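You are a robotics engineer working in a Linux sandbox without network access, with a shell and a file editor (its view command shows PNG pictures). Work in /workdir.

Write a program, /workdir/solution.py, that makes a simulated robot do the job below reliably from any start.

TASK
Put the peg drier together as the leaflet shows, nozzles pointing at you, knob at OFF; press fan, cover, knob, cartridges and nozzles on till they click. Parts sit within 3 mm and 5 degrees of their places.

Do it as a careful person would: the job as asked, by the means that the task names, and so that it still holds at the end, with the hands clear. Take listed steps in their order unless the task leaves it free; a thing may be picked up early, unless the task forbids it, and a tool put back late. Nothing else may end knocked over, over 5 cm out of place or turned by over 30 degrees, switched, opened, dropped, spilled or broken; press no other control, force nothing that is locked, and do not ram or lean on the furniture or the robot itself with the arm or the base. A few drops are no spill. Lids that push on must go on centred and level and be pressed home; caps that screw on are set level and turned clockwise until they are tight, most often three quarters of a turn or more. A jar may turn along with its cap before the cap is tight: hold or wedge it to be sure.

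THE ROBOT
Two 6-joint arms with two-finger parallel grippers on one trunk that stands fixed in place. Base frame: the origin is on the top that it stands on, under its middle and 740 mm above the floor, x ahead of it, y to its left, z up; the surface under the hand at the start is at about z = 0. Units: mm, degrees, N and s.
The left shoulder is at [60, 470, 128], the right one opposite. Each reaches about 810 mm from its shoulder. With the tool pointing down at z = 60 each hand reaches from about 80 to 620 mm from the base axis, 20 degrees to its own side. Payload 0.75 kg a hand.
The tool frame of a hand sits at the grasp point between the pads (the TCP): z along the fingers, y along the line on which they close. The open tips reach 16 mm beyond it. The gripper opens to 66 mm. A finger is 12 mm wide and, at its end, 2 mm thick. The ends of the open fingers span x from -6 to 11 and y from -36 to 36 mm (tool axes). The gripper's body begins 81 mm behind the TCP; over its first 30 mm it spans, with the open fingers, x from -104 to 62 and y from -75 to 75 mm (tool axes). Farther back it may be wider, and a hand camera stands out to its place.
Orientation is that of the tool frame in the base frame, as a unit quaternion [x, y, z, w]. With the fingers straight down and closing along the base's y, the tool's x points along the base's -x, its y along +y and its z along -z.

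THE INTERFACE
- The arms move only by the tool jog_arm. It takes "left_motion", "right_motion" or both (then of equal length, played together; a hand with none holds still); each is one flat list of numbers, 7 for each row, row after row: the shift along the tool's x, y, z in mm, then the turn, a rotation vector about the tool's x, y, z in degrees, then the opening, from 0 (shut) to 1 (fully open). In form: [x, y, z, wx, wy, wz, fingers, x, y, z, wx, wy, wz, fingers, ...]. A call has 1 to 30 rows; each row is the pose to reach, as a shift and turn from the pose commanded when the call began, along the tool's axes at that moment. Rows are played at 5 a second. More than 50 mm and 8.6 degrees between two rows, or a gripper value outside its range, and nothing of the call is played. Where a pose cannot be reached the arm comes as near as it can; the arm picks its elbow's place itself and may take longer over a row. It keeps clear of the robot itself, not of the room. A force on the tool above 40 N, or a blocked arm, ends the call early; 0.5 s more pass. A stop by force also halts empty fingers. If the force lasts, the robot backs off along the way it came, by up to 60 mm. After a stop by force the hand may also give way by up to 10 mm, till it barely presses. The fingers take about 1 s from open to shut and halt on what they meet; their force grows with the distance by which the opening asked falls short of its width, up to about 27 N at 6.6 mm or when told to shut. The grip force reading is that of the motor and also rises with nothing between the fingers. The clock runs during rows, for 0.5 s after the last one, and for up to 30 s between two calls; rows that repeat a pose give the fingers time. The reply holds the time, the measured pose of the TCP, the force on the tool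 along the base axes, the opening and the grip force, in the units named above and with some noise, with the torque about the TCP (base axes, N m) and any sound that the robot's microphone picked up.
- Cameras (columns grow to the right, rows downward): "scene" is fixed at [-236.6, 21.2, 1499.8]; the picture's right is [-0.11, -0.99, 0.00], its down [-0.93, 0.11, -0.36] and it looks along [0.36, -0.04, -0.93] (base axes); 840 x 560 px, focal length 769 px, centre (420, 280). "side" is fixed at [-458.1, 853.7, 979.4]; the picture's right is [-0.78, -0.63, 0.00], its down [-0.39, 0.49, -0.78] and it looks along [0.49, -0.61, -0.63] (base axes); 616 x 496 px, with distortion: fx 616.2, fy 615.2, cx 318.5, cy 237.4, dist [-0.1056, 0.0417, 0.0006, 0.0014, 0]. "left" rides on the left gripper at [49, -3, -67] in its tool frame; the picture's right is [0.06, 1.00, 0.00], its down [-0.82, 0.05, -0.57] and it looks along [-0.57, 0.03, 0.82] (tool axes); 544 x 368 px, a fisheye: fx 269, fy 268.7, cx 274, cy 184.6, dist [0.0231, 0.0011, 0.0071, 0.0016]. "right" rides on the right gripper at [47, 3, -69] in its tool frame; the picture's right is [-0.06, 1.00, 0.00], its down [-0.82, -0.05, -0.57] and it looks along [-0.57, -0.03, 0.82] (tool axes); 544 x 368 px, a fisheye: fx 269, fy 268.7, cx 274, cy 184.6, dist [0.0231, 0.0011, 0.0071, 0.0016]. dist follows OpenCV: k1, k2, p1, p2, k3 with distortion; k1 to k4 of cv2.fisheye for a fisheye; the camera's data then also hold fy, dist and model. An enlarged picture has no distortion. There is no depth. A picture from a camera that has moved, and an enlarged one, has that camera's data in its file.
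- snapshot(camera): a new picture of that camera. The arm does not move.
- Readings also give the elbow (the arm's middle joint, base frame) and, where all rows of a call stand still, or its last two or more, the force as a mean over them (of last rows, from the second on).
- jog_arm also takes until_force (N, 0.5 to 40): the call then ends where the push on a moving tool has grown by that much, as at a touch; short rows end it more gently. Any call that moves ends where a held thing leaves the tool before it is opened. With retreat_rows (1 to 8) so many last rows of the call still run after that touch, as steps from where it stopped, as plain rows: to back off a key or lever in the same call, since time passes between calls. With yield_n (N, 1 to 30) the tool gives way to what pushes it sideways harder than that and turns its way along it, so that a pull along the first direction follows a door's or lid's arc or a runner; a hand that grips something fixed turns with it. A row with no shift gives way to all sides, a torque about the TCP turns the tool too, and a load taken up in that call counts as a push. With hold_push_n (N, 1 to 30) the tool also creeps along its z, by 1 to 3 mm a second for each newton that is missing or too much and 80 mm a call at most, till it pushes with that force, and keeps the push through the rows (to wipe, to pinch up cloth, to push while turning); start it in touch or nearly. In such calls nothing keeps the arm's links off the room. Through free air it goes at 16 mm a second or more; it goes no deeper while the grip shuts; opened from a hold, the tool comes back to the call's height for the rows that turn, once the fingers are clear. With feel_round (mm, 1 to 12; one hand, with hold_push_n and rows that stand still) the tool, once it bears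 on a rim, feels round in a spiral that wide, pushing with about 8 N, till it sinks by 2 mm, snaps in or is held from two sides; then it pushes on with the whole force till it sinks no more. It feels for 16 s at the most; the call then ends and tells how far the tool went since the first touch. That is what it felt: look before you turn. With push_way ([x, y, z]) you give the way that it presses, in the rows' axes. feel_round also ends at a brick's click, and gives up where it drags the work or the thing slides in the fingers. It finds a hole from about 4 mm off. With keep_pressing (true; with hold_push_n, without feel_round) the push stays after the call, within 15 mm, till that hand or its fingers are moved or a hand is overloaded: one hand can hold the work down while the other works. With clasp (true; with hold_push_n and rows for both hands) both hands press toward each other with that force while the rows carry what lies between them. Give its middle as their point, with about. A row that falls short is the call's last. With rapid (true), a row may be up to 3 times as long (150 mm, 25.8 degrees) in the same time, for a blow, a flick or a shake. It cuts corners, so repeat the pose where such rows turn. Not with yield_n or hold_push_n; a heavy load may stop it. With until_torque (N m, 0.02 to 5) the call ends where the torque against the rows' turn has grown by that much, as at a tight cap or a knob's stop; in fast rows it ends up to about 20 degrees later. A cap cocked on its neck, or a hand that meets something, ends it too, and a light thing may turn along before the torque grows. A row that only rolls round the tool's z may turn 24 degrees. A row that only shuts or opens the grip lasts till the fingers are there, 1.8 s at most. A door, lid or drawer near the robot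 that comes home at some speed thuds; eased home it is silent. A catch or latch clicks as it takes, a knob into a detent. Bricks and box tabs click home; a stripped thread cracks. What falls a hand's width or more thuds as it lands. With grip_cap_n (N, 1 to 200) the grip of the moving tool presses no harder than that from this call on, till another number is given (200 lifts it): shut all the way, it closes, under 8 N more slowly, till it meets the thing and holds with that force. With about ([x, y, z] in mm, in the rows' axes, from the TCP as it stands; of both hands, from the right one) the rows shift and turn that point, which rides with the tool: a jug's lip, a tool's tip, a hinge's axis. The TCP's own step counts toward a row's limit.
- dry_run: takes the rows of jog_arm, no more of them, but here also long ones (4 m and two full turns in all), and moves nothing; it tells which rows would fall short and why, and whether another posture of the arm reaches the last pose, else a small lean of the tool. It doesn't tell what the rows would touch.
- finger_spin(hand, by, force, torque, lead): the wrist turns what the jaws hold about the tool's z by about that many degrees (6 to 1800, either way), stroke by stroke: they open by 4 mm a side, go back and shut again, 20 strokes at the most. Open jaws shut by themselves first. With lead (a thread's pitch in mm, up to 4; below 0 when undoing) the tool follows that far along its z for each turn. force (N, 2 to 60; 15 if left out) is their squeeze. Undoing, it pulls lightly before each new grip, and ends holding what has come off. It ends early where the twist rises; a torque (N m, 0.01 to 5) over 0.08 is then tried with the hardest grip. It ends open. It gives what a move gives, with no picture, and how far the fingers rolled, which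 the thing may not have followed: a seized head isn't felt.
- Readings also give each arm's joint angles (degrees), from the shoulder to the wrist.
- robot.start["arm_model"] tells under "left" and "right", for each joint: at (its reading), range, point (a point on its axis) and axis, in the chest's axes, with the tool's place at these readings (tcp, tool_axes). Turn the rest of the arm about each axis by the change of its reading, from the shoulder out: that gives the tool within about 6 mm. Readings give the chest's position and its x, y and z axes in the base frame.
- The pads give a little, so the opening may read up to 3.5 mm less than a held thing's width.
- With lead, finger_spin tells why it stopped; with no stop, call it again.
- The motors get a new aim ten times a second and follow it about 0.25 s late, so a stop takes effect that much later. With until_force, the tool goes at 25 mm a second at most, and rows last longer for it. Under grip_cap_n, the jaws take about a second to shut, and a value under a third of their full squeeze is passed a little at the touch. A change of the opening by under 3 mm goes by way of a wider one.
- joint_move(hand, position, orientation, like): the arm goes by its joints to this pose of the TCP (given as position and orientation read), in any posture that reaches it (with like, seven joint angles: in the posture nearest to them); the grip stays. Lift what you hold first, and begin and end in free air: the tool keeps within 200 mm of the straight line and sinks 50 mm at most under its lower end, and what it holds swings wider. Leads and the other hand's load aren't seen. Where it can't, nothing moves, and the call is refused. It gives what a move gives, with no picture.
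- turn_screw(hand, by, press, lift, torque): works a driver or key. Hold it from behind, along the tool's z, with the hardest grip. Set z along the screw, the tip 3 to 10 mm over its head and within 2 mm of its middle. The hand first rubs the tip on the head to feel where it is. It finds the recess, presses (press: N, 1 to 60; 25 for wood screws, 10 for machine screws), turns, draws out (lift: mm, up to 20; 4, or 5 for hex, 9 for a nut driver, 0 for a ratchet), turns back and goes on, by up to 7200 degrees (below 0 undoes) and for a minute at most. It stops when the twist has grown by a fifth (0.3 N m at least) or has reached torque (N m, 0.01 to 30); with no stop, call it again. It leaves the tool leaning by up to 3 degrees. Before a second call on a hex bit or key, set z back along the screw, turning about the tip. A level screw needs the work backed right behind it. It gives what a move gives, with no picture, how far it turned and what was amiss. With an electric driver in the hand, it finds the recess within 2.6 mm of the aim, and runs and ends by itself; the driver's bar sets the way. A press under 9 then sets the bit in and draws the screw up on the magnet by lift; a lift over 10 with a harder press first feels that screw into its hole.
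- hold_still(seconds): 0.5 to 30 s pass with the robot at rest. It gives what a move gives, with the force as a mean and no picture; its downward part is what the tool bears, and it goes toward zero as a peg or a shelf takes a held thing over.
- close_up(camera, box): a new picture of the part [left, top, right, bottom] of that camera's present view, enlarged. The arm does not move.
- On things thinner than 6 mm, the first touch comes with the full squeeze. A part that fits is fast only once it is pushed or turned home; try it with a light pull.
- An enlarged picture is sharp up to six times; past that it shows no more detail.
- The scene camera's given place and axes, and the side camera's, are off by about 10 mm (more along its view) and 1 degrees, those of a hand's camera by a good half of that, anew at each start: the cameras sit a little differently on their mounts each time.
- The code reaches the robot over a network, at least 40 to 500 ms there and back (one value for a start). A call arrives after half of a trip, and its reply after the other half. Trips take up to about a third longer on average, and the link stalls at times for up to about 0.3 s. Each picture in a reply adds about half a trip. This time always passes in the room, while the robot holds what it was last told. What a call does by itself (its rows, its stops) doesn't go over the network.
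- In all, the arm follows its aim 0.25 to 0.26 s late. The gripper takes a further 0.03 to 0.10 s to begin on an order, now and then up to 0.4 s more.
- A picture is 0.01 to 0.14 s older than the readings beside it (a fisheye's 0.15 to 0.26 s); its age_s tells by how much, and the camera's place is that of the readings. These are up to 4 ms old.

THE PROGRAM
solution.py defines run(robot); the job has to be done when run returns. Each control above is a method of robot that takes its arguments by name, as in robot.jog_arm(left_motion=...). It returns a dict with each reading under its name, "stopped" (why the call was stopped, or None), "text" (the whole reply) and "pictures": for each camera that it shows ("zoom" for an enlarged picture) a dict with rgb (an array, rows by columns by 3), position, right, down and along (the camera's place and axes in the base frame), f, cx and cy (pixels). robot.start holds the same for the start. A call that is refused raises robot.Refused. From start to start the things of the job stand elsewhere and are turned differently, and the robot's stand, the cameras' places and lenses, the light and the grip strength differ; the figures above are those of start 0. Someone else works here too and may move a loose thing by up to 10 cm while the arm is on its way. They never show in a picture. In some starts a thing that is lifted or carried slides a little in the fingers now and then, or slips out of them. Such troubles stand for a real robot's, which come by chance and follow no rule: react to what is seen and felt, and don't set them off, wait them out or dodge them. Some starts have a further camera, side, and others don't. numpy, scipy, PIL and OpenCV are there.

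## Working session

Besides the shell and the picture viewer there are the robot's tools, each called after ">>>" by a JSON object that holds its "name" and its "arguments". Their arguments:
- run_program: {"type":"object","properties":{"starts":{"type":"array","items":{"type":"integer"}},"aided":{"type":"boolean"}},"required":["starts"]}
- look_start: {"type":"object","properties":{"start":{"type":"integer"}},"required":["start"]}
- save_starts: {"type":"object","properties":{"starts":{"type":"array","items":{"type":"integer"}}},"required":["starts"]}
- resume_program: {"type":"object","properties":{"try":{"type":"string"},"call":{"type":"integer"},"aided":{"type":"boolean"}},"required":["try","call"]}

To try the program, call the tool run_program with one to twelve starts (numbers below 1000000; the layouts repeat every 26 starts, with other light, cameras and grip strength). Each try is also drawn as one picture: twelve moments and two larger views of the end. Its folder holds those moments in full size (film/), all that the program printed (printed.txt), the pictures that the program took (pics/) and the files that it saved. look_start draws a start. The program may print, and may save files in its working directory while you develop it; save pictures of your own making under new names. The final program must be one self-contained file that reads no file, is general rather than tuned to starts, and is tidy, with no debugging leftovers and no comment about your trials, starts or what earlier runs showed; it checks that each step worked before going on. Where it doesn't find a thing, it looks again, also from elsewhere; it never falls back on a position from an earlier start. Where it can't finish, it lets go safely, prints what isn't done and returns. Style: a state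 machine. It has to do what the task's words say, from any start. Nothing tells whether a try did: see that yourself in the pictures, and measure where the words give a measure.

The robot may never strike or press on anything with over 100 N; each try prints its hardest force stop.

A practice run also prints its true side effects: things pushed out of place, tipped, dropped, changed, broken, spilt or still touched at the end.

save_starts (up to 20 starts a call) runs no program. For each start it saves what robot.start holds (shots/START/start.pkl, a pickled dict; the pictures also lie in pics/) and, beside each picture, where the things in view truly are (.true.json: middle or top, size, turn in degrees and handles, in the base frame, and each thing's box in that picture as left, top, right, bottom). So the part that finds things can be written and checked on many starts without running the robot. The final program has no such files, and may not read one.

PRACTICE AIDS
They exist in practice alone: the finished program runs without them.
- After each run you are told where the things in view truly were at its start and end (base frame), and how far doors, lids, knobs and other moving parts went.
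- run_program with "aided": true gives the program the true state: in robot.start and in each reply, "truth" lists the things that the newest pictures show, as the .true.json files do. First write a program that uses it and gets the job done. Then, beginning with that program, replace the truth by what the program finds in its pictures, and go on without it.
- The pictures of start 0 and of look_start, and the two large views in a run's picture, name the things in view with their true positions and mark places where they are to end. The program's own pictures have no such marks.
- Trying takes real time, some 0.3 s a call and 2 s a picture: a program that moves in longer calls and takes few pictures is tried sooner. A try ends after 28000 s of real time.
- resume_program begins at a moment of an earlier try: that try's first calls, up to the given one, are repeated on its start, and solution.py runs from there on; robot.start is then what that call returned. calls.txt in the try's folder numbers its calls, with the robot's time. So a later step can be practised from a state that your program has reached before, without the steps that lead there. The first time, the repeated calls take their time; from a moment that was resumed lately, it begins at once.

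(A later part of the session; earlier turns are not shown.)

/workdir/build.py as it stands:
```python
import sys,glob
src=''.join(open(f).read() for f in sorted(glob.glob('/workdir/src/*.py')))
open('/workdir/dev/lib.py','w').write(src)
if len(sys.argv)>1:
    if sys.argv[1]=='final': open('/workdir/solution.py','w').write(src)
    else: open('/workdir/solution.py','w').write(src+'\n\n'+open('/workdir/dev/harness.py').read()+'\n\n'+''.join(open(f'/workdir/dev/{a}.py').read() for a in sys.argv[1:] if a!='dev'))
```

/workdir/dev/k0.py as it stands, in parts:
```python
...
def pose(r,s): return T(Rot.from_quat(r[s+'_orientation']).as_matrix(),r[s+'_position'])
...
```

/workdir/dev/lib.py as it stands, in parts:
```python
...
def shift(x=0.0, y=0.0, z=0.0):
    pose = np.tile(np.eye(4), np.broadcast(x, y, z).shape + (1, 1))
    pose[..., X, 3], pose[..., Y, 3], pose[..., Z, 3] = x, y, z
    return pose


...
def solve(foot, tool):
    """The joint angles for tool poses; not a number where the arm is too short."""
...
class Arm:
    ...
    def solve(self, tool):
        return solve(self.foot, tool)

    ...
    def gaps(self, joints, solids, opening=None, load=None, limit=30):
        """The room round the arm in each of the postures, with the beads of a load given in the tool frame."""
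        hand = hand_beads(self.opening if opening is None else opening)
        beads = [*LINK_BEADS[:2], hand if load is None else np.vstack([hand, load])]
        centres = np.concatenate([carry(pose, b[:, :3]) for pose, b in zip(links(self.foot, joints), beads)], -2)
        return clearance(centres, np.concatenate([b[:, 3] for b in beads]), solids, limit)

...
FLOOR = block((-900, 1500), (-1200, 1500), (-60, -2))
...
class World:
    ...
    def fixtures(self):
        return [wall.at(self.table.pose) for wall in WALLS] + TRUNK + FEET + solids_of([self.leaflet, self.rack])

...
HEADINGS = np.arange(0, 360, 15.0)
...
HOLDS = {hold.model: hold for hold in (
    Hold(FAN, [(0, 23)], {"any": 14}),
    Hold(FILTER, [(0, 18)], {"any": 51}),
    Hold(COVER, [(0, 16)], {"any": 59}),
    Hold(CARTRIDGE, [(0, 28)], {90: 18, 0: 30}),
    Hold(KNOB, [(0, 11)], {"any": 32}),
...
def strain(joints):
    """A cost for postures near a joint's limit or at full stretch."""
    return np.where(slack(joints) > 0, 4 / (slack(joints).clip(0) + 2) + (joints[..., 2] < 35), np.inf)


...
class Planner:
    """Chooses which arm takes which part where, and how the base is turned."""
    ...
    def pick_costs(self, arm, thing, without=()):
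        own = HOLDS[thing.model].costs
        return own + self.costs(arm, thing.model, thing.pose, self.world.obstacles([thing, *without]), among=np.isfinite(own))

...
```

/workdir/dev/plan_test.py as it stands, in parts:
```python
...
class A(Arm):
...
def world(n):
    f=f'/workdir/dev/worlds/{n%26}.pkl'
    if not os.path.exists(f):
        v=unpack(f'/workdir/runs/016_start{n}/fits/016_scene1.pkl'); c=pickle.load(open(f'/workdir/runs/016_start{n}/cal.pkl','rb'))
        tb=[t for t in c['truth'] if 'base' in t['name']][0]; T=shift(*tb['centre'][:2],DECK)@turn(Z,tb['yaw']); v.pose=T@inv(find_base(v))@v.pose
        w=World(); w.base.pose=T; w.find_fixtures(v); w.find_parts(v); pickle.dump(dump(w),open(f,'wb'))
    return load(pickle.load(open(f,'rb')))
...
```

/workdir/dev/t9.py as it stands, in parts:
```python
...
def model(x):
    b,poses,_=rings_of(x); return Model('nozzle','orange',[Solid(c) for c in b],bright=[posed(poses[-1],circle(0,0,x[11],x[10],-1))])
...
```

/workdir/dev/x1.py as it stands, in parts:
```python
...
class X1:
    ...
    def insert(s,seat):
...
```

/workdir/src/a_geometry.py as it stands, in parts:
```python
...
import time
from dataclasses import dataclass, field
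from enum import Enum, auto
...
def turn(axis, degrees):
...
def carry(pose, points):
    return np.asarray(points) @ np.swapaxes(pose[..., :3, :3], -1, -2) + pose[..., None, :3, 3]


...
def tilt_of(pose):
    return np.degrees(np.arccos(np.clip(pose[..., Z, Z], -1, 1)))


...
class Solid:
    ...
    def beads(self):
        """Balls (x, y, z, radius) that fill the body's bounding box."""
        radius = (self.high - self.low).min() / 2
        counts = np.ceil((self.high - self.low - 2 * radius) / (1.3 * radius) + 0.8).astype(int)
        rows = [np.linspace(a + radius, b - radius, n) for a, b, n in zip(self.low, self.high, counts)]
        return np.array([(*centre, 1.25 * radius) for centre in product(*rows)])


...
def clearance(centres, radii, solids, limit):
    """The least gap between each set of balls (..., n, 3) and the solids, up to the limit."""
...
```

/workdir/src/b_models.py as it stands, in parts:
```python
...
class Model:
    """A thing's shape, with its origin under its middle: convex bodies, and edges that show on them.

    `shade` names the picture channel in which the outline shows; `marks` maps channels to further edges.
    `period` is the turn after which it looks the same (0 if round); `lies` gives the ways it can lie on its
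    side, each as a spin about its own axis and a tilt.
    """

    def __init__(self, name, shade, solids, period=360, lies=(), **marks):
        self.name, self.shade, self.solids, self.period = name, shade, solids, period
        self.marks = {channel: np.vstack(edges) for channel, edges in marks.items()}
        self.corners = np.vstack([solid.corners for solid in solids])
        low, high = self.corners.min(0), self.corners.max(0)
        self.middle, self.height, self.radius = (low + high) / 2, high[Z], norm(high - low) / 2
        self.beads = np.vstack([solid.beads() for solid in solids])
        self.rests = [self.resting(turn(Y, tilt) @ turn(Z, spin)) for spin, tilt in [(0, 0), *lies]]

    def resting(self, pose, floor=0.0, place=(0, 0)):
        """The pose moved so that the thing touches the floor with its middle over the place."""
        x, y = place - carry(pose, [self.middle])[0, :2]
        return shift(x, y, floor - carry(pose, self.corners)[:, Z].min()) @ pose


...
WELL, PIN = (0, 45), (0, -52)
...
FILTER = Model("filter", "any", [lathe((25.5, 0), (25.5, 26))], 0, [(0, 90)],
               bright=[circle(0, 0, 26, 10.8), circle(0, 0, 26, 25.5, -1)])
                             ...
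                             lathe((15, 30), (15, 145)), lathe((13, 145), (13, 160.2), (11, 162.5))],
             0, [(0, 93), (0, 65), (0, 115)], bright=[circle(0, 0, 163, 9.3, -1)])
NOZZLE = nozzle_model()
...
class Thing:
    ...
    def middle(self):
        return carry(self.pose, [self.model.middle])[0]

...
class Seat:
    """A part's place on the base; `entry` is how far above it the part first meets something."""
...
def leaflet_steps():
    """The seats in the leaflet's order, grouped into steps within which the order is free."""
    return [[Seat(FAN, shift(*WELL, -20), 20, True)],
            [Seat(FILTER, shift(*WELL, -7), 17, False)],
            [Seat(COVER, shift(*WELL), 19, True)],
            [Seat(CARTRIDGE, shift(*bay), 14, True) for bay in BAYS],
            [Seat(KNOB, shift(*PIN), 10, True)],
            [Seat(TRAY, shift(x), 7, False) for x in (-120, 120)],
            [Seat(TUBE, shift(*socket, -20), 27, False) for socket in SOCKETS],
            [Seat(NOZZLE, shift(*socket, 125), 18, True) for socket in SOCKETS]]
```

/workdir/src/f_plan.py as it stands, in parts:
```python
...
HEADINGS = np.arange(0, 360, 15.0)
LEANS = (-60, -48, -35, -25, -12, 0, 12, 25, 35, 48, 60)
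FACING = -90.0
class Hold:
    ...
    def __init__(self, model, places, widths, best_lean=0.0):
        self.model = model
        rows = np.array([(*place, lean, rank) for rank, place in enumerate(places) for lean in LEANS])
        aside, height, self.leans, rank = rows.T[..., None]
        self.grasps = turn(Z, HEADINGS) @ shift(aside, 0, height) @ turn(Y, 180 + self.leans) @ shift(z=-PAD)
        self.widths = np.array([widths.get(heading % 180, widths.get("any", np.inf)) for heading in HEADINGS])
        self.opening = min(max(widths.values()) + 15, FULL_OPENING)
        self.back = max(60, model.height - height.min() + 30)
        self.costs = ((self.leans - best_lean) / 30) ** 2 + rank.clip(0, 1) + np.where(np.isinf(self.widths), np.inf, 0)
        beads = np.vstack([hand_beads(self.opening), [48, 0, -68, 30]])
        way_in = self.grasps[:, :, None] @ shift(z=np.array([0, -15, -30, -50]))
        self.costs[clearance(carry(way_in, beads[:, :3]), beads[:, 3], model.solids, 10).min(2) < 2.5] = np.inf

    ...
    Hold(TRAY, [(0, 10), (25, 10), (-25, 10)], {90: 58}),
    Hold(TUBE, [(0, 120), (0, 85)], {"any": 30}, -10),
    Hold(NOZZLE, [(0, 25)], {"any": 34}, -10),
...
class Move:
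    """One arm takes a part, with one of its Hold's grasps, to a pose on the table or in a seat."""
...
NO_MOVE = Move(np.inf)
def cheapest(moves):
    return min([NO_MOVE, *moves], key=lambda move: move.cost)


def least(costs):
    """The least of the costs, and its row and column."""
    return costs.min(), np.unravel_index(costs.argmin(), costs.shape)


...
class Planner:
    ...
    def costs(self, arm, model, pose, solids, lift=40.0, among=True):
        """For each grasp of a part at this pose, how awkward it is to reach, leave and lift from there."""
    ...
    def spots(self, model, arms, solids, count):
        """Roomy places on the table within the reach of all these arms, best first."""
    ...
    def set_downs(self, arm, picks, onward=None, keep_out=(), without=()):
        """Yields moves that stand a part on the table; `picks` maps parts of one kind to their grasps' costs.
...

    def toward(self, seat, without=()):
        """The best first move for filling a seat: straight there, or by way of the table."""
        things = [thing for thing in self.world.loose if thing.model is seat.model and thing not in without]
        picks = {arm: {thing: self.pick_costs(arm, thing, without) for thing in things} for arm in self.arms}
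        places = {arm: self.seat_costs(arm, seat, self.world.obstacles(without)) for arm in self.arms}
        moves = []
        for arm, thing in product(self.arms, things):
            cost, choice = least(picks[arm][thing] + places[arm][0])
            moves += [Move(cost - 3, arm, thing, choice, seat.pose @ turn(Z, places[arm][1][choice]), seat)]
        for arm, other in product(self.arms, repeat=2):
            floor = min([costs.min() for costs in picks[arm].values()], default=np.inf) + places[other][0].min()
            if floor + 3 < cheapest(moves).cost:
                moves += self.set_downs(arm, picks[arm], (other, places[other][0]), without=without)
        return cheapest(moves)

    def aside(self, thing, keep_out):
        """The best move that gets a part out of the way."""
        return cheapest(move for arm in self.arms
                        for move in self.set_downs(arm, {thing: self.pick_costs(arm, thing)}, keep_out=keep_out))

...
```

```bash
cd /workdir; cat dev/plan_test.py dev/x4.py dev/harness.py dev/dbg.py dev/sh.py dev/fake.py; ls dev/worlds runs
```

```text
"""plays the planner through on surveyed worlds (no robot)"""
import sys,os,time; sys.path.insert(0,'/workdir/dev')
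from dbg import *
import lib
MODELS={m.name:m for m in HOLDS}
class A(Arm):
    def __init__(s,side):
        s.side=side; s.nominal=s.foot=shift(*SHOULDERS[side]); s.mount=np.eye(4); s.offsets=np.zeros(6); s.opening=66; s.held=None; s.reading=links(s.foot,STOWED)[2]
def dump(w): return dict(fix=[t.pose for t in (w.table,w.leaflet,w.rack,w.base)],loose=[(t.model.name,t.pose) for t in w.loose])
def load(d):
    w=World()
    for t,p in zip((w.table,w.leaflet,w.rack,w.base),d['fix']): t.pose=p
    w.loose=[Thing(MODELS[n],p) for n,p in d['loose']]; return w
def world(n):
    f=f'/workdir/dev/worlds/{n%26}.pkl'
    if not os.path.exists(f):
        v=unpack(f'/workdir/runs/016_start{n}/fits/016_scene1.pkl'); c=pickle.load(open(f'/workdir/runs/016_start{n}/cal.pkl','rb'))
        tb=[t for t in c['truth'] if 'base' in t['name']][0]; T=shift(*tb['centre'][:2],DECK)@turn(Z,tb['yaw']); v.pose=T@inv(find_base(v))@v.pose
        w=World(); w.base.pose=T; w.find_fixtures(v); w.find_parts(v); pickle.dump(dump(w),open(f,'wb'))
    return load(pickle.load(open(f,'rb')))
def tag(m): h=HOLDS[m.thing.model]; return f"{m.arm.side[0].upper()}{m.thing.model.name[:3]}{'' if m.thing.upright else '*'}({h.leans[m.choice[0],0]:.0f}){m.cost:.0f}"+('' if m.seat else f"->{m.goal[0,3]:.0f},{m.goal[1,3]:.0f}")
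if __name__=='__main__':
  for n in map(int,sys.argv[1:]):
    w=world(n); t0=time.time(); p=Planner(w,[A('left'),A('right')]); log=[]
    try:
      for k in range(50):
        if abs(wrap(yaw_of(w.base.pose)-FACING))>20:
            m,s=p.next_for_base()
            if s: w.base.pose=s[0][-1]; log.append(f'TURN{place_of(w.base.pose)[:2].round(0)}{yaw_of(w.base.pose):.0f}'); continue
        else:
            step=next((s for s in w.steps if not all(x.filled for x in s)),None)
            if not step: break
            m=p.next_move(step)
            if m is NO_MOVE: log.append('STUCK '+step[0].model.name); break
        log.append(tag(m))
        if m.seat: m.seat.filled=True; w.loose.remove(m.thing)
        else: m.thing.pose=m.goal
    except Setback as e: log.append(str(e).upper())
    print(n,len(log),f'{time.time()-t0:.0f}s',' '.join(log),flush=True)
ROOM=[block((-300,900),(-900,1500),(-50,170)),block((690,900),(-900,1500),(0,1200)),block((-300,900),(-900,-597),(0,1200)),
      Solid([(x,y,z) for x,z in ((495,0),(720,0),(720,285),(650,285)) for y in (-260,230)]),
      lathe((30,0),(30,620)),block((-200,60),(-105,105),(590,760))]
def run(robot):
    r=Logged(robot); arms=[Arm(r,h) for h in SHOULDERS]; th=from_truth(r.truth); base=[t for t in th if t.model is BASE][0]; k=[0]; truth0=r.truth
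    def solids(arm): return ROOM+[x for a in arms if a is not arm for x in a.solids()]
    def save(v,name,items=[]): k[0]+=1; shot(v,items,f'{k[0]:03d}_{name}')
    for a in arms: a.take_aim()
    for a in arms: a.travel(PARKED,solids(a))
    v=scene_view(r); v.screens=[x for a in arms for x in a.solids()]; save(v,'scene0')
    sightings={}
    for arm in arms:
        for i,q in enumerate(calibration_postures(arm,place_of(base.pose),solids(arm))):
            arm.travel(q,solids(arm)); v=arm.look(carry(base.pose,BASE.corners)); first=len(sightings.get(arm,()))<2
            g=search(v,BASE,base.pose@turn(Z,np.arange(-10,11,2.)),70 if first else 30)[0]
            P,a=fit([v],BASE,g,[20,20,20,5,5,5],10,tries=10); save(v,'cal',[(BASE,P)])
            if a>.7: sightings.setdefault(arm,[]).append((arm.joints-arm.offsets,inv(v.pose)@P)); e=adjust(sightings,base)
            else: print('weak',k[0],round(a,2))
        arm.travel(PARKED,solids(arm))
    print('misfit',e)
    v=scene_view(r); v.screens=[x for a in arms for x in a.solids()]; save(v,'scene1',[(BASE,base.pose)])
    _pk.dump(dict(base=base.pose,truth0=truth0,truth=r.truth,sightings={a.side:s for a,s in sightings.items()},cal={a.side:(a.offsets,a.mount,a.foot,a.bracket) for a in arms}),open('cal.pkl','wb'))
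    for arm,sg in zip(arms,(1,-1)):
        for p in ((180,250),(500,420)):
            p=np.array([p[0],p[1]*sg,0.]); qs,lean=viewpoints(arm,p,400,solids(arm))
            if len(qs):
                arm.travel(qs[(lean+norm(qs-arm.joints)*.1).argmin()],solids(arm)); save(arm.look(p+ring(230)),'sweep')
    arm=arms[1]
    if robot.start['pictures']['scene']['f']>600:
      for m,dist in ((NOZZLE,230),(CARTRIDGE,260)):
        ts=[t for t in th if t.model is m]
        if ts:
            t=min(ts,key=lambda t:norm(t.middle-[300,-300,0])); qs,lean=viewpoints(arm,t.middle,dist+50,solids(arm),5); C=unit(place_of(arm.tool_at(qs)@arm.camera)-t.middle); ch=[np.array([0,0,1.])]
            for i in range(4 if m is NOZZLE else 2):
                if len(qs): j=(norm(C[:,None]-np.array(ch)).min(1)-.0005*norm(qs-arm.joints)).argmax(); ch.append(C[j]); arm.travel(qs[j],solids(arm)); save(arm.look(t.middle+62*np.vstack([np.eye(3),-np.eye(3)])),m.name,[(m,t.pose)])
# ===== development harness (not part of the final program)
import sys as _sys, pickle as _pk, time as _time, os as _os, traceback as _tb
_sys.path.insert(0,'/workdir/dev')
np.set_printoptions(linewidth=200,suppress=True,precision=1)
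class Logged:
    def __init__(s,robot): s._r=robot; s.start=robot.start; s.Refused=robot.Refused; s.n=0; s.last=robot.start; s.truth=robot.start.get('truth'); s.f=open('texts.txt','w')
    def __getattr__(s,name):
        def call(**k):
            r=getattr(s._r,name)(**k); s.n+=1
            if 'left_position' in r: s.last=r
            if r.get('truth'): s.truth=r['truth']
            s.f.write(f"#{s.n} {name} {({a:(b if not a.endswith('_motion') else (len(b)//7,b[-7:])) for a,b in k.items()})}\n"+extra(r)+'\n'); s.f.flush()
            return r
        return call
def extra(r): return ' | '.join(l for l in r['text'].split('\n') if not l.startswith(('left_','right_','chest','left joints','right joints','truth')))
def pack(view): return dict(rgb=(view.rgb*100).astype('f2'),f=view.f,centre=view.centre,pose=view.pose,screens=[(s.corners,s.planes) for s in view.screens])
def shot(view,items,name):
    import dbg
    _os.makedirs('fits',exist_ok=True)
    cv2.imwrite(f'fits/{name}.jpg',dbg.draw(view,items,text=name))
    _pk.dump(dict(pack(view),items=[(m.name,p) for m,p in items]),open(f'fits/{name}.pkl','wb'))
NAMES={'peg drier base':BASE,'air filter':FILTER,'drip tray':TRAY,'riser tube':TUBE,'fan wheel':FAN,'filter cover':COVER,'timer knob':KNOB,'scent cartridge':CARTRIDGE,'air nozzle':NOZZLE}
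def from_truth(truth):
    out=[]
    for t in truth:
        m=NAMES.get(t['name'])
        if m is BASE: out.append(Thing(m,shift(*t['centre'][:2],DECK)@turn(Z,t['yaw'])))
        elif m and t['tilt']<10: out.append(Thing(m,shift(*t['centre'])@turn(Z,t['yaw'])@shift(*-m.middle)))
    return out
from lib import *
import pickle
np.set_printoptions(linewidth=200,suppress=True,precision=2)
def draw(view,items,k=1,crop=False,text=''):
    im=(view.rgb*150).clip(0,255).astype('u1')[...,::-1].copy(); allp=[]
    if k!=1: im=cv2.resize(im,None,fx=k,fy=k,interpolation=cv2.INTER_CUBIC)
    for model,pose in items:
        m=match_edges(view,model,pose,1.0)
        for r in m:
            p=(view.pixels(r[:3])+.5)*k-.5; good=abs(r[6])<np.hypot(.5,r[8]) and r[7]>.3; allp.append(p)
            cv2.circle(im,(int(p[0]*16),int(p[1]*16)),16,(0,255,0) if good else (0,0,255),-1,cv2.LINE_AA,4)
    if crop and allp:
        a=np.array(allp); c=(a.min(0)+a.max(0))/2; h=(a.max(0)-a.min(0)).max()*.6+5
        im=cv2.warpAffine(im,np.array([[1,0,h-c[0]],[0,1,h-c[1]]])*crop/(2*h),(crop,crop),flags=cv2.INTER_LINEAR)
    if text: cv2.putText(im,text,(4,16),0,.5,(0,255,255),1,cv2.LINE_AA)
    return im
def sheet(ims,cols,name='/workdir/v/a.png'):
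    h=max(i.shape[0] for i in ims); w=max(i.shape[1] for i in ims)
    ims=[np.pad(i,((0,h-i.shape[0]),(0,w-i.shape[1]),(0,0))) for i in ims]; ims+=[ims[0]*0]*(-len(ims)%cols)
    cv2.imwrite(name,np.vstack([np.hstack(ims[j:j+cols]) for j in range(0,len(ims),cols)]))

def unpack(f):
    d=pickle.load(open(f,'rb')) if isinstance(f,str) else f; rgb=d['rgb'].astype('f4')/100
    v=View(rgb,d['f'],d['centre'],d['pose'],[Solid(*s) for s in d['screens']]); v.items=d.get('items'); return v
def image(v): return (v.rgb*150).clip(0,255).astype('u1')[...,::-1].copy()
def runfile(n,name):
    import glob; return sorted(glob.glob(f'/workdir/runs/*_start{n}/fits/*_{name}.pkl'))
import sys,glob,cv2,numpy as np
run=sys.argv[1]; ims=[]; S=int(sys.argv[2])
for k in sys.argv[3:]:
    for f in sorted(glob.glob(f'/workdir/runs/{run}/fits/{int(k):03d}_*.jpg' if k.isdigit() else f'/workdir/runs/{run}/fits/*{k}*.jpg')):
        i=cv2.imread(f); ims.append(cv2.resize(i,(S*i.shape[1]//i.shape[0],S),interpolation=cv2.INTER_AREA))
w=max(i.shape[1] for i in ims); ims=[np.pad(i,((0,0),(0,w-i.shape[1]),(0,0))) for i in ims]; c=min(len(ims),max(1,1640//w)); ims+=[ims[0]*0]*(-len(ims)%c)
cv2.imwrite('/workdir/v/a.png',np.vstack([np.hstack(ims[j:j+c]) for j in range(0,len(ims),c)])); print(len(ims))
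"""a crude stand-in robot to shake out errors before a real try (kinematics only, blank pictures)"""
import sys,pickle,json,os,numpy as np
sys.path.insert(0,'/workdir'); import solution as S
from scipy.spatial.transform import Rotation
class R:
    class Refused(Exception): pass
    def __init__(s,n):
        s.start=pickle.load(open(f'/workdir/shots/{n}/start.pkl','rb')); s.start['truth']=json.load(open(f'/workdir/shots/{n}/pics/000_scene.true.json'))['things']
        s.a={h:S.Arm(s,h) for h in S.SHOULDERS}; s.p={h:s.a[h].reading for h in s.a}; s.o={h:66 for h in s.a}; s.t=0
    def rep(s):
        r=dict(stopped=None,text='',time_s=s.t)
        for h in s.p: r.update({h+"_joint angles":[0],h+"_ft_torque":[0,0,0],h+"_gripper_force":0}); r.update({h+'_position':list(s.p[h][:3,3]),h+'_orientation':list(Rotation.from_matrix(s.p[h][:3,:3]).as_quat()),h+'_opening':s.o[h],h+'_ft_force':[0,0,0]})
        return r
    def jog_arm(s,**k):
        for h in s.p:
            if h+'_motion' in k:
                m=np.array(k[h+'_motion']).reshape(-1,7); P=S.pose_of(np.vstack([np.zeros(6),m[:,:6]])); d=S.motion_of(S.inv(P[:-1])@P[1:])
                assert len(m)<=30 and S.norm(d[:,:3]).max()<50 and S.norm(d[:,3:]).max()<8.6,d
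                s.p[h]=s.p[h]@P[-1]; s.o[h]=max(20,m[-1,6]*66); s.t+=.5+.2*len(m)
        return s.rep()
    def joint_move(s,hand,position,orientation,like=None):
        s.p[hand]=S.shift(*position); s.p[hand][:3,:3]=Rotation.from_quat(orientation).as_matrix(); s.t+=.8; return s.rep()
    def close_up(s,camera,box):
        if camera=='scene': s.t+=1; return dict(text='',pictures=dict(zoom=s.start['pictures']['scene']))
        C=s.p[camera]@s.a[camera].bracket
        return dict(text='',pictures=dict(zoom=dict(rgb=np.full((544,544,3),100,'u1'),f=400,cx=272,cy=272,position=C[:3,3],right=C[:3,0],down=C[:3,1],along=C[:3,2])))
if __name__=='__main__':
    os.makedirs('/tmp/fake',exist_ok=True); os.chdir('/tmp/fake')
    S.fit=lambda v,m,p,*a,**k:(p,1.0); S.search=lambda v,m,ps,r:[ps[len(ps)//2]]; S.shot=lambda *a:None
    r=R(int(sys.argv[1])); S.run(r); print('sim time',r.t)
dev/worlds:
10.pkl
11.pkl
14.pkl
16.pkl
17.pkl
18.pkl
2.pkl
23.pkl
24.pkl
25.pkl
5.pkl
9.pkl

runs:
003_start2
004_start4
005_start2
006_start12
006_start15
006_start2
006_start8
007_start2
008_start2
009_start14
009_start21
010_start21
011_start21
012_start2
013_start2
014_start3
014_start6
016_start10
016_start11
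016_start14
016_start16
016_start17
016_start18
016_start2
016_start23
016_start24
016_start25
016_start35
016_start5
```

```bash
cd /workdir; cat dev/x1.py; ls start0/pics; cat start0/pics/000_scene.json | head -c 1500
```

```text
ROOM=[block((-300,900),(-900,1500),(-50,0)),block((700,900),(-900,1500),(0,1200)),block((-300,900),(-900,-605),(0,1200)),
      Solid([(x,y,z) for x,z in ((520,0),(720,0),(720,275),(670,275)) for y in (-250,200)]),block((350,510),(-490,-240),(0,8)),block((450,510),(-490,-240),(0,32)),
      lathe((28,0),(28,620)),lathe((55,0),(55,30)),block((-90,60),(-105,105),(590,760))]+[s.at(shift(60,y)) for y in (470,-470) for s in (lathe((105,0),(105,22)),lathe((72,0),(72,110)))]
class X1:
    def __init__(s,robot):
        s.r=robot; s.arms={h:Arm(robot,h) for h in SHOULDERS}; th=from_truth(robot.truth)
        s.base=[t for t in th if t.model is BASE][0]; s.loose=[t for t in th if t.model is not BASE]; s.placed=[]; s.k=0
    def solids(s,arm,without=None):
        return ROOM+[x for t in s.loose+s.placed+[s.base] if t is not without for x in t.solids()]+[x for a in s.arms.values() if a is not arm for x in a.solids()]
    def shot(s,v,items,name): s.k+=1; shot(v,items,f'{s.k:03d}_{name}')
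    def adjust(s,sights):
        start=s.base.pose; arms=list(s.arms.values())
        def misfits(x):
            base=start@pose_of([*x[:3],0,0,x[3]]); out=[]
            for arm,own in zip(arms,x[4:].reshape(2,12)):
                mine=[e for e in sights if e[0] is arm]
                if mine:
                    cams=links(arm.side,np.array([e[1] for e in mine])+own[:6])[2]@arm.bracket@pose_of(own[6:])
                    out.append(motion_of(inv(base)@cams@np.array([e[2] for e in mine])))
            return np.vstack(out)
        prior=np.r_[30,30,1,5,[2,2,2,2,2,2,5,5,7,.6,.6,.6]*2]
        x=least_squares(lambda x:np.r_[(misfits(x)/[.35,.35,.35,.1,.1,.1]).ravel(),x/prior],np.zeros(28),loss='soft_l1',x_scale=prior).x
        for arm,own in zip(arms,x[4:].reshape(2,12)): arm.offsets,arm.mount=own[:6],pose_of(own[6:])
        s.base.pose=level(start@pose_of([*x[:3],0,0,x[3]]),DECK); return misfits(x),x
    def calibrate(s):
        sights=[]
        for arm in s.arms.values(): arm.travel(PARKED,s.solids(arm))
        for arm in s.arms.values():
            opts=np.vstack([viewpoints(arm,place_of(s.base.pose),d,s.solids(arm),29)[0] for d in (260,320)]); opts=opts[(slack(opts)>12)&(np.abs(opts[:,3])<70)]
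            W=np.array([2,2,1,1,1.5,.5]); chosen=[np.median(opts,0)]
            for i in range(7): chosen.append(opts[norm((opts[:,None]-np.array(chosen))*W).min(1).argmax()])
            for q in sorted(chosen[1:],key=lambda q:q[5]):
                arm.travel(q,s.solids(arm)); v=arm.look(carry(s.base.pose,BASE.corners)); first=sum(e[0] is arm for e in sights)<2
                v.screens+=[x for t in s.loose for x in t.solids()]
                g=search(v,BASE,s.base.pose@turn(Z,np.arange(-8,9,2.)),60 if first else 30)[0]
                P,a=fit([v],BASE,g,[20,20,20,5,5,5],10); s.shot(v,[(BASE,P)],'cal')
                if a>.4: sights.append((arm,arm.joints-arm.offsets,inv(v.pose)@P)); e,x=s.adjust(sights)
                print(arm.side,arm.joints,round(a,2),e[-1])
            arm.travel(PARKED,s.solids(arm))
        np.set_printoptions(precision=2); print('rms',e.std(0),'\n',x[4:16],'\n',x[16:],place_of(s.base.pose),yaw_of(s.base.pose),x[2]); np.set_printoptions(precision=1)
    def settle(s,arm,goal,tol=.5,n=4,tag=''):
        log=[]
        for i in range(n):
            arm.line(goal,10); e=place_of(arm.tool)-place_of(goal); log.append(e)
            if norm(e[:2])<tol and abs(e[2])<2: break
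        if tag: print('  settle',tag,*log)
    def pick(s,seat):
        hold=HOLDS[seat.model]; goal=s.base.pose@shift(*seat.place); best=(np.inf,)
        for arm in s.arms.values():
            cp,turns=over_turns(grasp_costs(arm,hold,shift(z=14*(seat.model is FAN))@goal,[x for x in s.solids(arm)],seat.entry+30),hold)
            for t in s.loose:
                if t.model is seat.model:
                    c=grasp_costs(arm,hold,t.pose,s.solids(arm,t),40)+cp; i=np.unravel_index(c.argmin(),c.shape)
                    if c[i]<best[0]: best=(c[i],arm,t,i,turns[i])
        if np.isinf(best[0]): print('no plan',seat.model.name); return
        c,arm,t,i,ang=best; G=hold.grasps[i]; print('==',seat.model.name,arm.side,round(c,1),i,ang,place_of(t.pose),'call',s.r.n)
        for a in s.arms.values():
            if a is not arm and np.abs(a.joints-PARKED).max()>5: a.travel(PARKED,s.solids(a))
        arm.grip=hold.opening[i[1]]/66
        arm.travel(solve(arm.side,t.pose@G@shift(z=-hold.back)),s.solids(arm))
        v=arm.look(t.middle+(t.model.radius*.8+10)*np.vstack([np.eye(3),-np.eye(3)]))
        g=search(v,t.model,[t.pose],10)[0]; P,a=fit([v],t.model,g,[8,8,1,.3,.3,8 if hold.period>15 else .1],3); s.shot(v,[(t.model,P)],'pre'); print('  seen',place_of(P)-place_of(t.pose),round(a,2)); t.pose=P
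        arm.line(P@G@shift(z=-20)); s.settle(arm,P@G,1.0,3,'pick')
        arm.set_grip(0); arm.held,arm.grasp=t,inv(arm.tool)@t.pose; s.loose.remove(t); print('  width',arm.opening,place_of(arm.grasp))
        arm.line(shift(z=45)@arm.tool,12); return arm,ang
    def aim(s,arm,seat,ang,tube=None):
        t=arm.held; goal=lambda:s.base.pose@shift(*seat.place)@turn(Z,ang)
        arm.travel(solve(arm.side,shift(z=seat.entry+28)@goal()@inv(arm.grasp)),s.solids(arm))
        for h in (28,8):
            if h<28: s.settle(arm,shift(z=seat.entry+h)@goal()@inv(arm.grasp),.7,2)
            t.pose=arm.tool@arm.grasp; v=arm.look(carry(t.pose,t.model.corners)*1.15-.15*t.middle)
            P,a=fit([v],t.model,arm.tool@arm.grasp,[3,2,3,2,6,3],4,arm.tool@shift(z=PAD)); s.shot(v,[(t.model,P)],'held')
            print('  held',motion_of(inv(arm.tool@arm.grasp)@P),round(a,2),place_of(inv(arm.tool)@P)); arm.grasp=inv(arm.tool)@P; t.pose=P
            v=arm.look(carry(arm.tool@arm.camera,[(-80,-80,100),(80,80,100)])); v.screens+=t.solids()+[x for p in s.placed for x in p.solids()]
            P,a=fit([v],BASE,s.base.pose,[4,4,1.5,.3,.3,1],5); s.shot(v,[(BASE,P)],'base'); print('  base',motion_of(inv(s.base.pose)@P),round(a,2)); s.base.pose=level(P,P[2,3])
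            if tube:
                Q=s.base.pose@shift(*seat.place[:2],-20); v.screens=arm.fingers()+t.solids()
                P,a=fit([v],TUBE,Q,[.5,.5,1,1,1,.1],3,Q); s.shot(v,[(TUBE,P)],'tube'); print('  tube',motion_of(inv(Q)@P),round(a,2))
        return goal()
    def state(s,arm,goal,r,tag):
        m=motion_of(inv(goal)@arm.tool@arm.grasp); print('  ',tag,'part',m,'F',np.array(r[arm.side+'_ft_force']),'open',arm.opening,'|',extra(r))
    def check(s,arm,t,goal):
        v=arm.look(carry(goal,t.model.corners)*1.3-.3*carry(goal,[t.model.middle])[0]); P,a=fit([v],t.model,goal,[2,2,8,2,2,5],5); s.shot(v,[(t.model,P)],'after'); print('  after',motion_of(inv(goal)@P),round(a,2),'world z',P[2,3].round(1))
        print('  truth',[(e['centre'],e['yaw'],e['tilt']) for e in s.r.truth if NAMES.get(e['name']) is t.model and norm(np.array(e['centre'])[:2]-place_of(goal)[:2])<30]); t.pose=P
    def insert(s,seat):
        got=s.pick(seat)
        if not got: return
        arm,ang=got; t=arm.held; goal=s.aim(arm,seat,ang,seat.model is NOZZLE); T=lambda h:shift(z=h)@goal@inv(arm.grasp)
        s.settle(arm,T(seat.entry+3),.4,5,'entry'); print('  call',s.r.n)
        for h in np.arange(seat.entry-2,-21,-5):
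            try: arm.line(T(h),2.5)
            except Setback as e: print(e); break
            finally: arm.bias=arm.bias if h==seat.entry-2 else bias
            bias=arm.bias.copy(); s.state(arm,goal,s.r.last,f'cmd {h}')
        arm.follow([arm.joints]); s.state(arm,goal,s.r.last,'relaxed')
        hold=HOLDS[t.model]; arm.set_grip(arm.opening+14); arm.held=None; arm.line(arm.tool@shift(z=-hold.back),12); s.check(arm,t,goal); s.placed.append(t)
def run(robot):
    x=X1(Logged(robot)); x.calibrate()
    for step in drier_seats():
        for seat in step[2:] or step:
            x.insert(seat); _pk.dump(dict(n=x.r.n,base=x.base.pose,cal={h:(a.offsets,a.mount,a.bracket,a.aim) for h,a in x.arms.items()}),open(f'state{x.r.n}.pkl','wb'))
000_left.json
000_left.png
000_right.json
000_right.png
000_scene.json
000_scene.png
000_side.json
000_side.png
{"position": [-236.6, 21.2, 1499.8], "right": [-0.1135, -0.9935, 0.0], "down": [-0.9253, 0.1057, -0.3643], "along": [0.3619, -0.0413, -0.9313], "f": 769.3, "cx": 420.0, "cy": 280.0, "age_s": 0.033}
```

View /workdir/start0/pics/000_scene.png

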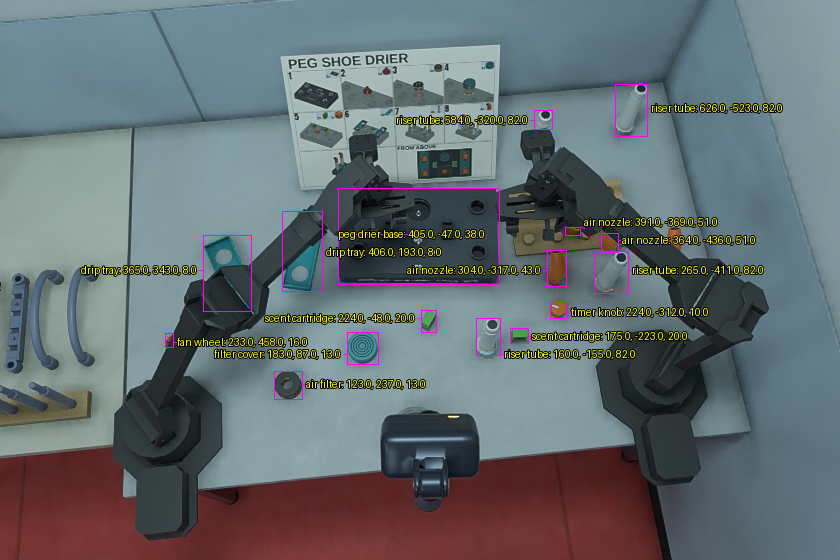

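```bash
cd /workdir; export OMP_NUM_THREADS=1; python build.py; cat > dev/t11.py <<'E'
import sys; sys.path.insert(0,'/workdir/dev')
from plan_test import *
for n in map(int,sys.argv[1:]):
    w=world(n); arms=[A('left'),A('right')]; p=Planner(w,arms)
    for t in w.loose:
        if not t.upright:
            print(n,t.model.name,t.middle.round(0),'axis',t.pose[:3,2].round(2),'y',t.pose[:3,1].round(2))
            h=HOLDS[t.model]
            for arm in arms:
                tools=t.pose@h.grasps
                j=arm.solve(np.stack([tools,tools@shift(z=-25),tools@shift(z=-h.back),shift(z=40)@tools],2))
                ok=np.isfinite(strain(j).max(2))&np.isfinite(h.costs)
                c=p.pick_costs(arm,t,[x for x in w.loose if x is not t])
                out=[]
                for r,k in zip(*np.nonzero(ok)):
                    g=[arm.gaps(j[r,k],s,h.opening,limit=30).min().round(0) for s in ([FLOOR],w.fixtures())]
                    if g[0]>-5: out.append(f'r{r}L{h.leans[r,0]:.0f}H{HEADINGS[k]:.0f} f{g[0]:.0f} w{g[1]:.0f} c{c[r,k]:.0f}')
                print('  ',arm.side,ok.sum(),'; '.join(out[:14]))
E
python dev/t11.py 5 11 23 25 10 18
```

```text
5 nozzle [ 288. -292.   23.] axis [-0.83  0.47 -0.32] y [ 0.28 -0.16 -0.95]
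   left 0 
   right 29 r0L-60H75 f-1 w30 cinf; r0L-60H90 f1 w30 cinf; r0L-60H105 f-1 w29 cinf
5 tube [ 273. -597.   18.] axis [ 0.86 -0.5  -0.05] y [0.51 0.86 0.  ]
   left 0 
   right 36 r0L-60H0 f12 w-120 cinf; r0L-60H15 f6 w-179 cinf; r0L-60H30 f1 w-234 cinf; r0L-60H45 f-3 w-239 cinf; r0L-60H315 f-3 w-47 cinf; r0L-60H330 f1 w-58 cinf; r0L-60H345 f6 w-80 cinf; r1L-48H0 f7 w-146 cinf; r1L-48H15 f6 w-197 cinf; r1L-48H345 f6 w-102 cinf; r10L60H150 f-2 w-45 cinf; r10L60H165 f3 w-75 cinf; r10L60H195 f3 w-179 cinf; r10L60H210 f-2 w-234 cinf
11 tube [ 241. -548.   18.] axis [ 0.81 -0.59 -0.05] y [0.59 0.81 0.  ]
   left 0 
   right 59 r0L-60H0 f12 w-86 cinf; r0L-60H15 f6 w-141 cinf; r0L-60H30 f1 w-192 cinf; r0L-60H45 f-3 w-236 cinf; r0L-60H315 f-3 w-13 cinf; r0L-60H330 f1 w-23 cinf; r0L-60H345 f6 w-50 cinf; r1L-48H0 f8 w-116 cinf; r1L-48H15 f7 w-164 cinf; r1L-48H30 f1 w-207 cinf; r1L-48H45 f-3 w-241 cinf; r1L-48H315 f-3 w-36 cinf; r1L-48H330 f1 w-53 cinf; r1L-48H345 f7 w-75 cinf
23 nozzle [ 210. -242.   17.] axis [-0.61 -0.79 -0.03] y [ 0.77 -0.6   0.21]
   left 0 
   right 36 r0L-60H0 f10 w-17 cinf; r0L-60H15 f4 w8 c6; r0L-60H30 f-1 w14 cinf; r0L-60H300 f-2 w2 cinf; r0L-60H315 f2 w4 c10; r0L-60H330 f7 w-11 cinf; r1L-48H300 f-3 w-17 cinf; r10L60H120 f-4 w5 cinf; r10L60H135 f-1 w19 cinf; r10L60H150 f4 w23 c9; r10L60H180 f7 w-17 cinf; r10L60H195 f1 w16 cinf; r10L60H210 f-3 w30 cinf
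23 tube [ 505. -558.   49.] axis [ 0.53 -0.71  0.47] y [0.8 0.6 0. ]
   left 0 
   right 55 r0L-60H0 f30 w-58 cinf; r0L-60H15 f30 w-84 cinf; r0L-60H30 f30 w-111 cinf; r0L-60H45 f30 w-150 cinf; r0L-60H60 f30 w-197 cinf; r0L-60H75 f30 w-238 cinf; r0L-60H90 f10 w-224 cinf; r0L-60H345 f30 w-46 cinf; r1L-48H0 f30 w-94 cinf; r1L-48H15 f30 w-113 cinf; r1L-48H30 f30 w-141 cinf; r1L-48H45 f30 w-183 cinf; r1L-48H60 f30 w-222 cinf; r1L-48H75 f30 w-257 cinf
25 nozzle [ 308. -467.   17.] axis [ 0.27 -0.96  0.04] y [0.95 0.27 0.17]
   left 0 
   right 67 r0L-60H0 f9 w-17 cinf; r0L-60H15 f3 w-27 cinf; r0L-60H30 f-2 w-37 cinf; r0L-60H315 f-1 w-4 cinf; r0L-60H330 f5 w2 c8; r0L-60H345 f11 w-7 cinf; r1L-48H0 f9 w-52 cinf; r1L-48H300 f-4 w-18 cinf; r1L-48H315 f-0 w-21 cinf; r1L-48H330 f5 w-27 cinf; r1L-48H345 f12 w-37 cinf; r8L35H135 f-4 w-62 cinf; r8L35H150 f1 w-72 cinf; r9L48H135 f-3 w-11 cinf
25 tube [ 298. -213.   18.] axis [ 0.97 -0.24 -0.05] y [0.24 0.97 0.  ]
   left 0 
   right 72 r0L-60H0 f12 w6 cinf; r0L-60H15 f6 w3 cinf; r0L-60H30 f1 w-3 cinf; r0L-60H45 f-3 w-19 cinf; r0L-60H345 f6 w4 cinf; r1L-48H0 f7 w-27 cinf; r1L-48H15 f6 w-28 cinf; r1L-48H30 f1 w-31 cinf; r1L-48H45 f-3 w-35 cinf; r8L35H195 f2 w-25 cinf; r9L48H180 f8 w-5 cinf; r9L48H195 f2 w-7 cinf; r10L60H165 f3 w13 cinf; r10L60H180 f9 w9 cinf
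10 nozzle [ 274. -448.   16.] axis [-0.94 -0.33  0.04] y [-0.31  0.92  0.24]
   left 0 
   right 31 r0L-60H150 f-3 w-57 cinf; r0L-60H165 f2 w-6 cinf; r0L-60H180 f7 w-29 cinf; r10L60H0 f5 w-4 cinf; r10L60H345 f-1 w-5 cinf
18 nozzle [ 309. -575.   17.] axis [ 0.81 -0.59  0.04] y [0.57 0.8  0.19]
   left 0 
   right 30 r0L-60H0 f9 w-87 cinf; r0L-60H15 f3 w-137 cinf; r0L-60H30 f-2 w-183 cinf; r0L-60H300 f-4 w-11 cinf; r0L-60H315 f-0 w2 cinf; r0L-60H330 f5 w-14 cinf; r0L-60H345 f12 w-42 cinf; r1L-48H0 f9 w-112 cinf; r1L-48H300 f-4 w-14 cinf; r1L-48H315 f0 w-22 cinf; r1L-48H330 f5 w-40 cinf; r1L-48H345 f12 w-66 cinf; r8L35H150 f2 w-62 cinf; r9L48H135 f-3 w7 cinf
18 nozzle [ 240. -259.   17.] axis [-0.48 -0.88 -0.02] y [ 0.86 -0.47  0.21]
   left 0 
   right 61 r0L-60H15 f4 w-16 cinf; r0L-60H30 f-1 w-12 cinf; r0L-60H300 f-3 w3 cinf; r0L-60H315 f2 w21 c11; r0L-60H330 f7 w28 c4; r0L-60H345 f14 w8 c4; r1L-48H300 f-3 w8 cinf; r1L-48H315 f2 w11 c9; r1L-48H330 f8 w5 c4; r8L35H135 f-2 w-1 cinf; r9L48H135 f-1 w20 cinf; r9L48H150 f4 w5 c8; r10L60H135 f-1 w20 cinf; r10L60H150 f4 w28 c8
18 tube [ 493. -168.   48.] axis [0.04 0.89 0.46] y [-1.    0.04  0.  ]
   left 44 r1L-48H285 f30 w11 cinf; r1L-48H300 f30 w10 cinf; r2L-35H225 f-2 w12 cinf; r2L-35H300 f30 w13 cinf; r3L-25H210 f9 w5 cinf; r3L-25H225 f12 w10 cinf; r3L-25H240 f13 w13 cinf; r3L-25H255 f19 w11 cinf; r3L-25H270 f29 w10 cinf; r3L-25H285 f30 w11 cinf; r3L-25H300 f30 w13 cinf; r4L-12H210 f30 w6 cinf; r4L-12H225 f29 w12 cinf; r4L-12H240 f26 w10 cinf
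   right 40 r0L-60H270 f8 w22 cinf; r0L-60H285 f30 w30 cinf; r0L-60H300 f30 w30 cinf; r0L-60H315 f30 w30 cinf; r0L-60H330 f30 w30 c8; r0L-60H345 f30 w30 c5; r1L-48H270 f17 w10 cinf; r1L-48H285 f30 w23 cinf; r1L-48H300 f30 w30 cinf; r1L-48H315 f30 w30 cinf; r1L-48H330 f30 w30 c11; r9L48H90 f19 w10 cinf; r9L48H105 f30 w23 cinf; r9L48H120 f30 w30 cinf
```

```bash
cd /workdir; export OMP_NUM_THREADS=1; python - <<'E'
import re
def sub(f,a,b,n=1):
    s=open(f).read(); assert s.count(a)>=1,(f,a); open(f,'w').write(s.replace(a,b) if n==0 else s.replace(a,b,n))
f='src/b_models.py'
sub(f,'''    `period` is the turn after which it looks the same (0 if round); `lies` gives the ways it can lie on its
    side, each as a spin about its own axis and a tilt.
    """

    def __init__(self, name, shade, solids, period=360, lies=(), **marks):''','''    `period` is the turn after which it looks the same (0 if round). `lies` gives the ways it can lie on its
    side and `propped` the ways it may lean on something, each as a spin about its own axis and a tilt.
    """

    def __init__(self, name, shade, solids, period=360, lies=(), propped=(), **marks):''')
sub(f,'''[(0, 0), *lies]]
''','''[(0, 0), *lies, *propped]]
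        self.lies = self.rests[1:1 + len(lies)]
''')
sub(f,"0, [(0, 93), (0, 65), (0, 115)], bright","0, [(0, 93)], [(0, 65), (0, 115)], bright")
sub(f,"Seat(FILTER, shift(*WELL, -7), 17, False)","Seat(FILTER, shift(*WELL, -7), 7, False)")
f='src/f_plan.py'
sub(f,"LEANS = (-60, -48, -35, -25, -12, 0, 12, 25, 35, 48, 60)","LEANS = (-90, -75, -60, -48, -35, -25, -12, 0, 12, 25, 35, 48, 60, 75, 90)")
sub(f,"self.costs = ((self.leans - best_lean) / 30) ** 2 + rank.clip(0, 1)","self.costs = np.minimum(((self.leans - best_lean) / 30) ** 2, 3) + rank.clip(0, 1)")
sub(f,"[(0, 120), (0, 85)]","[(0, 120), (0, 85), (0, 50)]")
sub(f,'''    def toward(self, seat, without=()):
        """The best first move for filling a seat: straight there, or by way of the table."""''','''    def lay_downs(self, arm, thing, picks, without=()):
        """Yields moves that lay a lying part where it is easier to stand up; `picks` are its grasps' costs."""
        model, hold = thing.model, HOLDS[thing.model]
        if thing.upright or not model.lies or np.isinf(picks).all():
            return
        rest = max(model.lies, key=lambda rest: rest[Z, :3] @ thing.pose[Z, :3])
        from_above = np.isfinite(hold.costs) & (tilt_of(rest @ hold.grasps) > 130)
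        things = self.world.fixtures() + self.world.things([thing, *without])
        for spot in self.spots(model, [arm], things, 4):
            standing = self.costs(arm, model, spot, things + [FLOOR]).min(1, keepdims=True)
            for pose in spot @ turn(Z, HEADINGS[::2]) @ rest:
                gap = clearance(carry(pose, model.beads[:, :3]), model.beads[:, 3], things, 40)
                if gap > 10:
                    there = self.costs(arm, model, pose, things + [FLOOR], among=from_above)
                    cost, choice = least(picks + there)
                    yield Move(cost + (hold.costs + there + standing).min() + 40 / gap, arm, thing, choice, pose)

    def toward(self, seat, without=()):
        """The best first move for filling a seat: straight there, or by way of the table."""''')
sub(f,'''                moves += self.set_downs(arm, picks[arm], (other, places[other][0]), without=without)
        return cheapest(moves)''','''                moves += self.set_downs(arm, picks[arm], (other, places[other][0]), without=without)
        onward = min((costs + HOLDS[seat.model].costs).min() for costs, _ in places.values()) + 6
        for arm, thing in product(self.arms, things):
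            if picks[arm][thing].min() + onward + 6 < cheapest(moves).cost:
                moves += [replace(move, cost=move.cost + onward)
                          for move in self.lay_downs(arm, thing, picks[arm][thing], without)]
        return cheapest(moves)''')
sub(f,'''        return cheapest(move for arm in self.arms
                        for move in self.set_downs(arm, {thing: self.pick_costs(arm, thing)}, keep_out=keep_out))''','''        picks = {arm: self.pick_costs(arm, thing) for arm in self.arms}
        move = cheapest(move for arm in self.arms for move in self.set_downs(arm, {thing: picks[arm]}, keep_out=keep_out))
        if move is NO_MOVE:
            return cheapest(move for arm in self.arms for move in self.lay_downs(arm, thing, picks[arm]))
        return move''')
sub('src/a_geometry.py',"from dataclasses import dataclass, field","from dataclasses import dataclass, replace")
sub('dev/plan_test.py','''+('' if m.seat else f"->{m.goal[0,3]:.0f},{m.goal[1,3]:.0f}")''','''+('' if m.seat else f"->{m.goal[0,3]:.0f},{m.goal[1,3]:.0f}{'*'*int(tilt_of(m.goal)>10)}")''')
E
python build.py; (python dev/plan_test.py 5 11 23 > v/p1.txt &  python dev/plan_test.py 25 10 18 > v/p2.txt; wait); cat v/p1.txt v/p2.txt
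```

```text
5 22 40s Lfan(0)-1 Lfil(0)-0 Lcov(0)-1 Rcar(-12)-2 Rcar(-25)-0 Rkno(-12)3 Ltra(12)3 Ltra(0)12->80,150 Rtra(25)4 Ltub(-25)-2 Rtub(-12)-3 Rtub(-25)-2 Rtub*(-75)15->80,-225 Rtub(-12)-3 Rnoz(-12)2->95,-90 Lnoz(-12)-2 Rnoz(-12)2->95,-90 Lnoz(-12)-2 Rnoz(-12)-2 Rnoz*(-90)16->223,-247* Rnoz*(-60)6->245,-285 Rnoz(-12)-2
11 18 26s Lfan(35)1 Rfil(25)1 Rcov(12)-1 Rcar(12)-1 Rcar(0)-1 Rkno(0)1 Ltra(12)3 Rtra(12)4 Rtub(-35)1 Rtub(-25)-1 Rtub(-12)-3 Rtub*(-75)9->155,-60 Rtub(-12)-3 Rnoz(-12)4->170,0 Lnoz(-35)-1 Rnoz(-48)4 Rnoz(-48)3 Rnoz(-12)-2
23 21 40s Lfan(25)0 Lfil(25)1 Rcov(0)-1 Rcar(12)-2 Rcar(12)-2 Rkno(0)1 Ltra(12)3 Ltra(0)12->155,15 Rtra(12)3 Rtub(-35)-1 Rtub(-25)-2 Rtub(-25)-2 Rtub*(75)5->155,15 Rtub(-12)-3 Rnoz(-12)3->185,-60 Lnoz(-25)-2 Rnoz(-25)3->155,60 Lnoz(-12)-2 Rnoz(-12)-2 Rnoz*(-60)9->110,-120 Rnoz(-12)-2
25 20 34s Lfan(25)1 Lfil(25)2 Lcov(35)1 Rcar(25)-1 Rcar(0)-2 Rkno(0)1 Ltra(12)3 Ltra(0)11->170,0 Rtra(12)3 Rtub(-48)2 Rtub(-25)-2 Rtub(-35)-1 Rtub*(-75)9->200,-75 Rtub(-12)-3 Rnoz(-25)3->215,0 Lnoz(-25)-2 Rnoz(-48)3 Rnoz(-12)-2 Rnoz*(-60)11->155,-60 Rnoz(-12)-2
10 21 33s Ltra(0)4->380,345 Lcov(0)2->500,285 TURN[285.  15.]-90 Lfan(0)-1 Lfil(0)-0 Lcov(0)-1 Rcar(0)-2 Rcar(12)-1 Rkno(0)1 Ltra(0)11->80,120 Rtra(12)4 Ltra(0)4 Rtub(-12)-3 Rtub(-35)-0 Rtub(-12)-3 Rtub(-35)-1 Rnoz(-12)-2 Rnoz(-12)-2 Rnoz(-48)4 Rnoz*(90)14->200,-223* Rnoz*(-48)3
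18 26 47s Lcov(0)2->500,480 Rtub*(-48)4->440,-570 TURN[330.  15.]-174 TURN[330.  15.]-90 Lfan(12)-1 Lfil(12)-0 Lcov(12)-1 Rcar(0)-2 Rcar(-12)3->170,-15 Lcar(0)-2 Rkno(0)3 Ltra(0)11->140,-60 Rtra(12)3 Ltra(12)4 Rtub(-12)-3 Rtub(-48)2 Rtub(-12)-3 Rtub(-35)-1 Rnoz(-12)-2 Rnoz(-12)2->140,15 Lnoz(-12)-2 Rnoz*(-48)6->80,-180 Rnoz(-12)-2 Rnoz*(-90)14->48,-150* Rnoz*(-48)4->140,-60 Lnoz(0)-2
```

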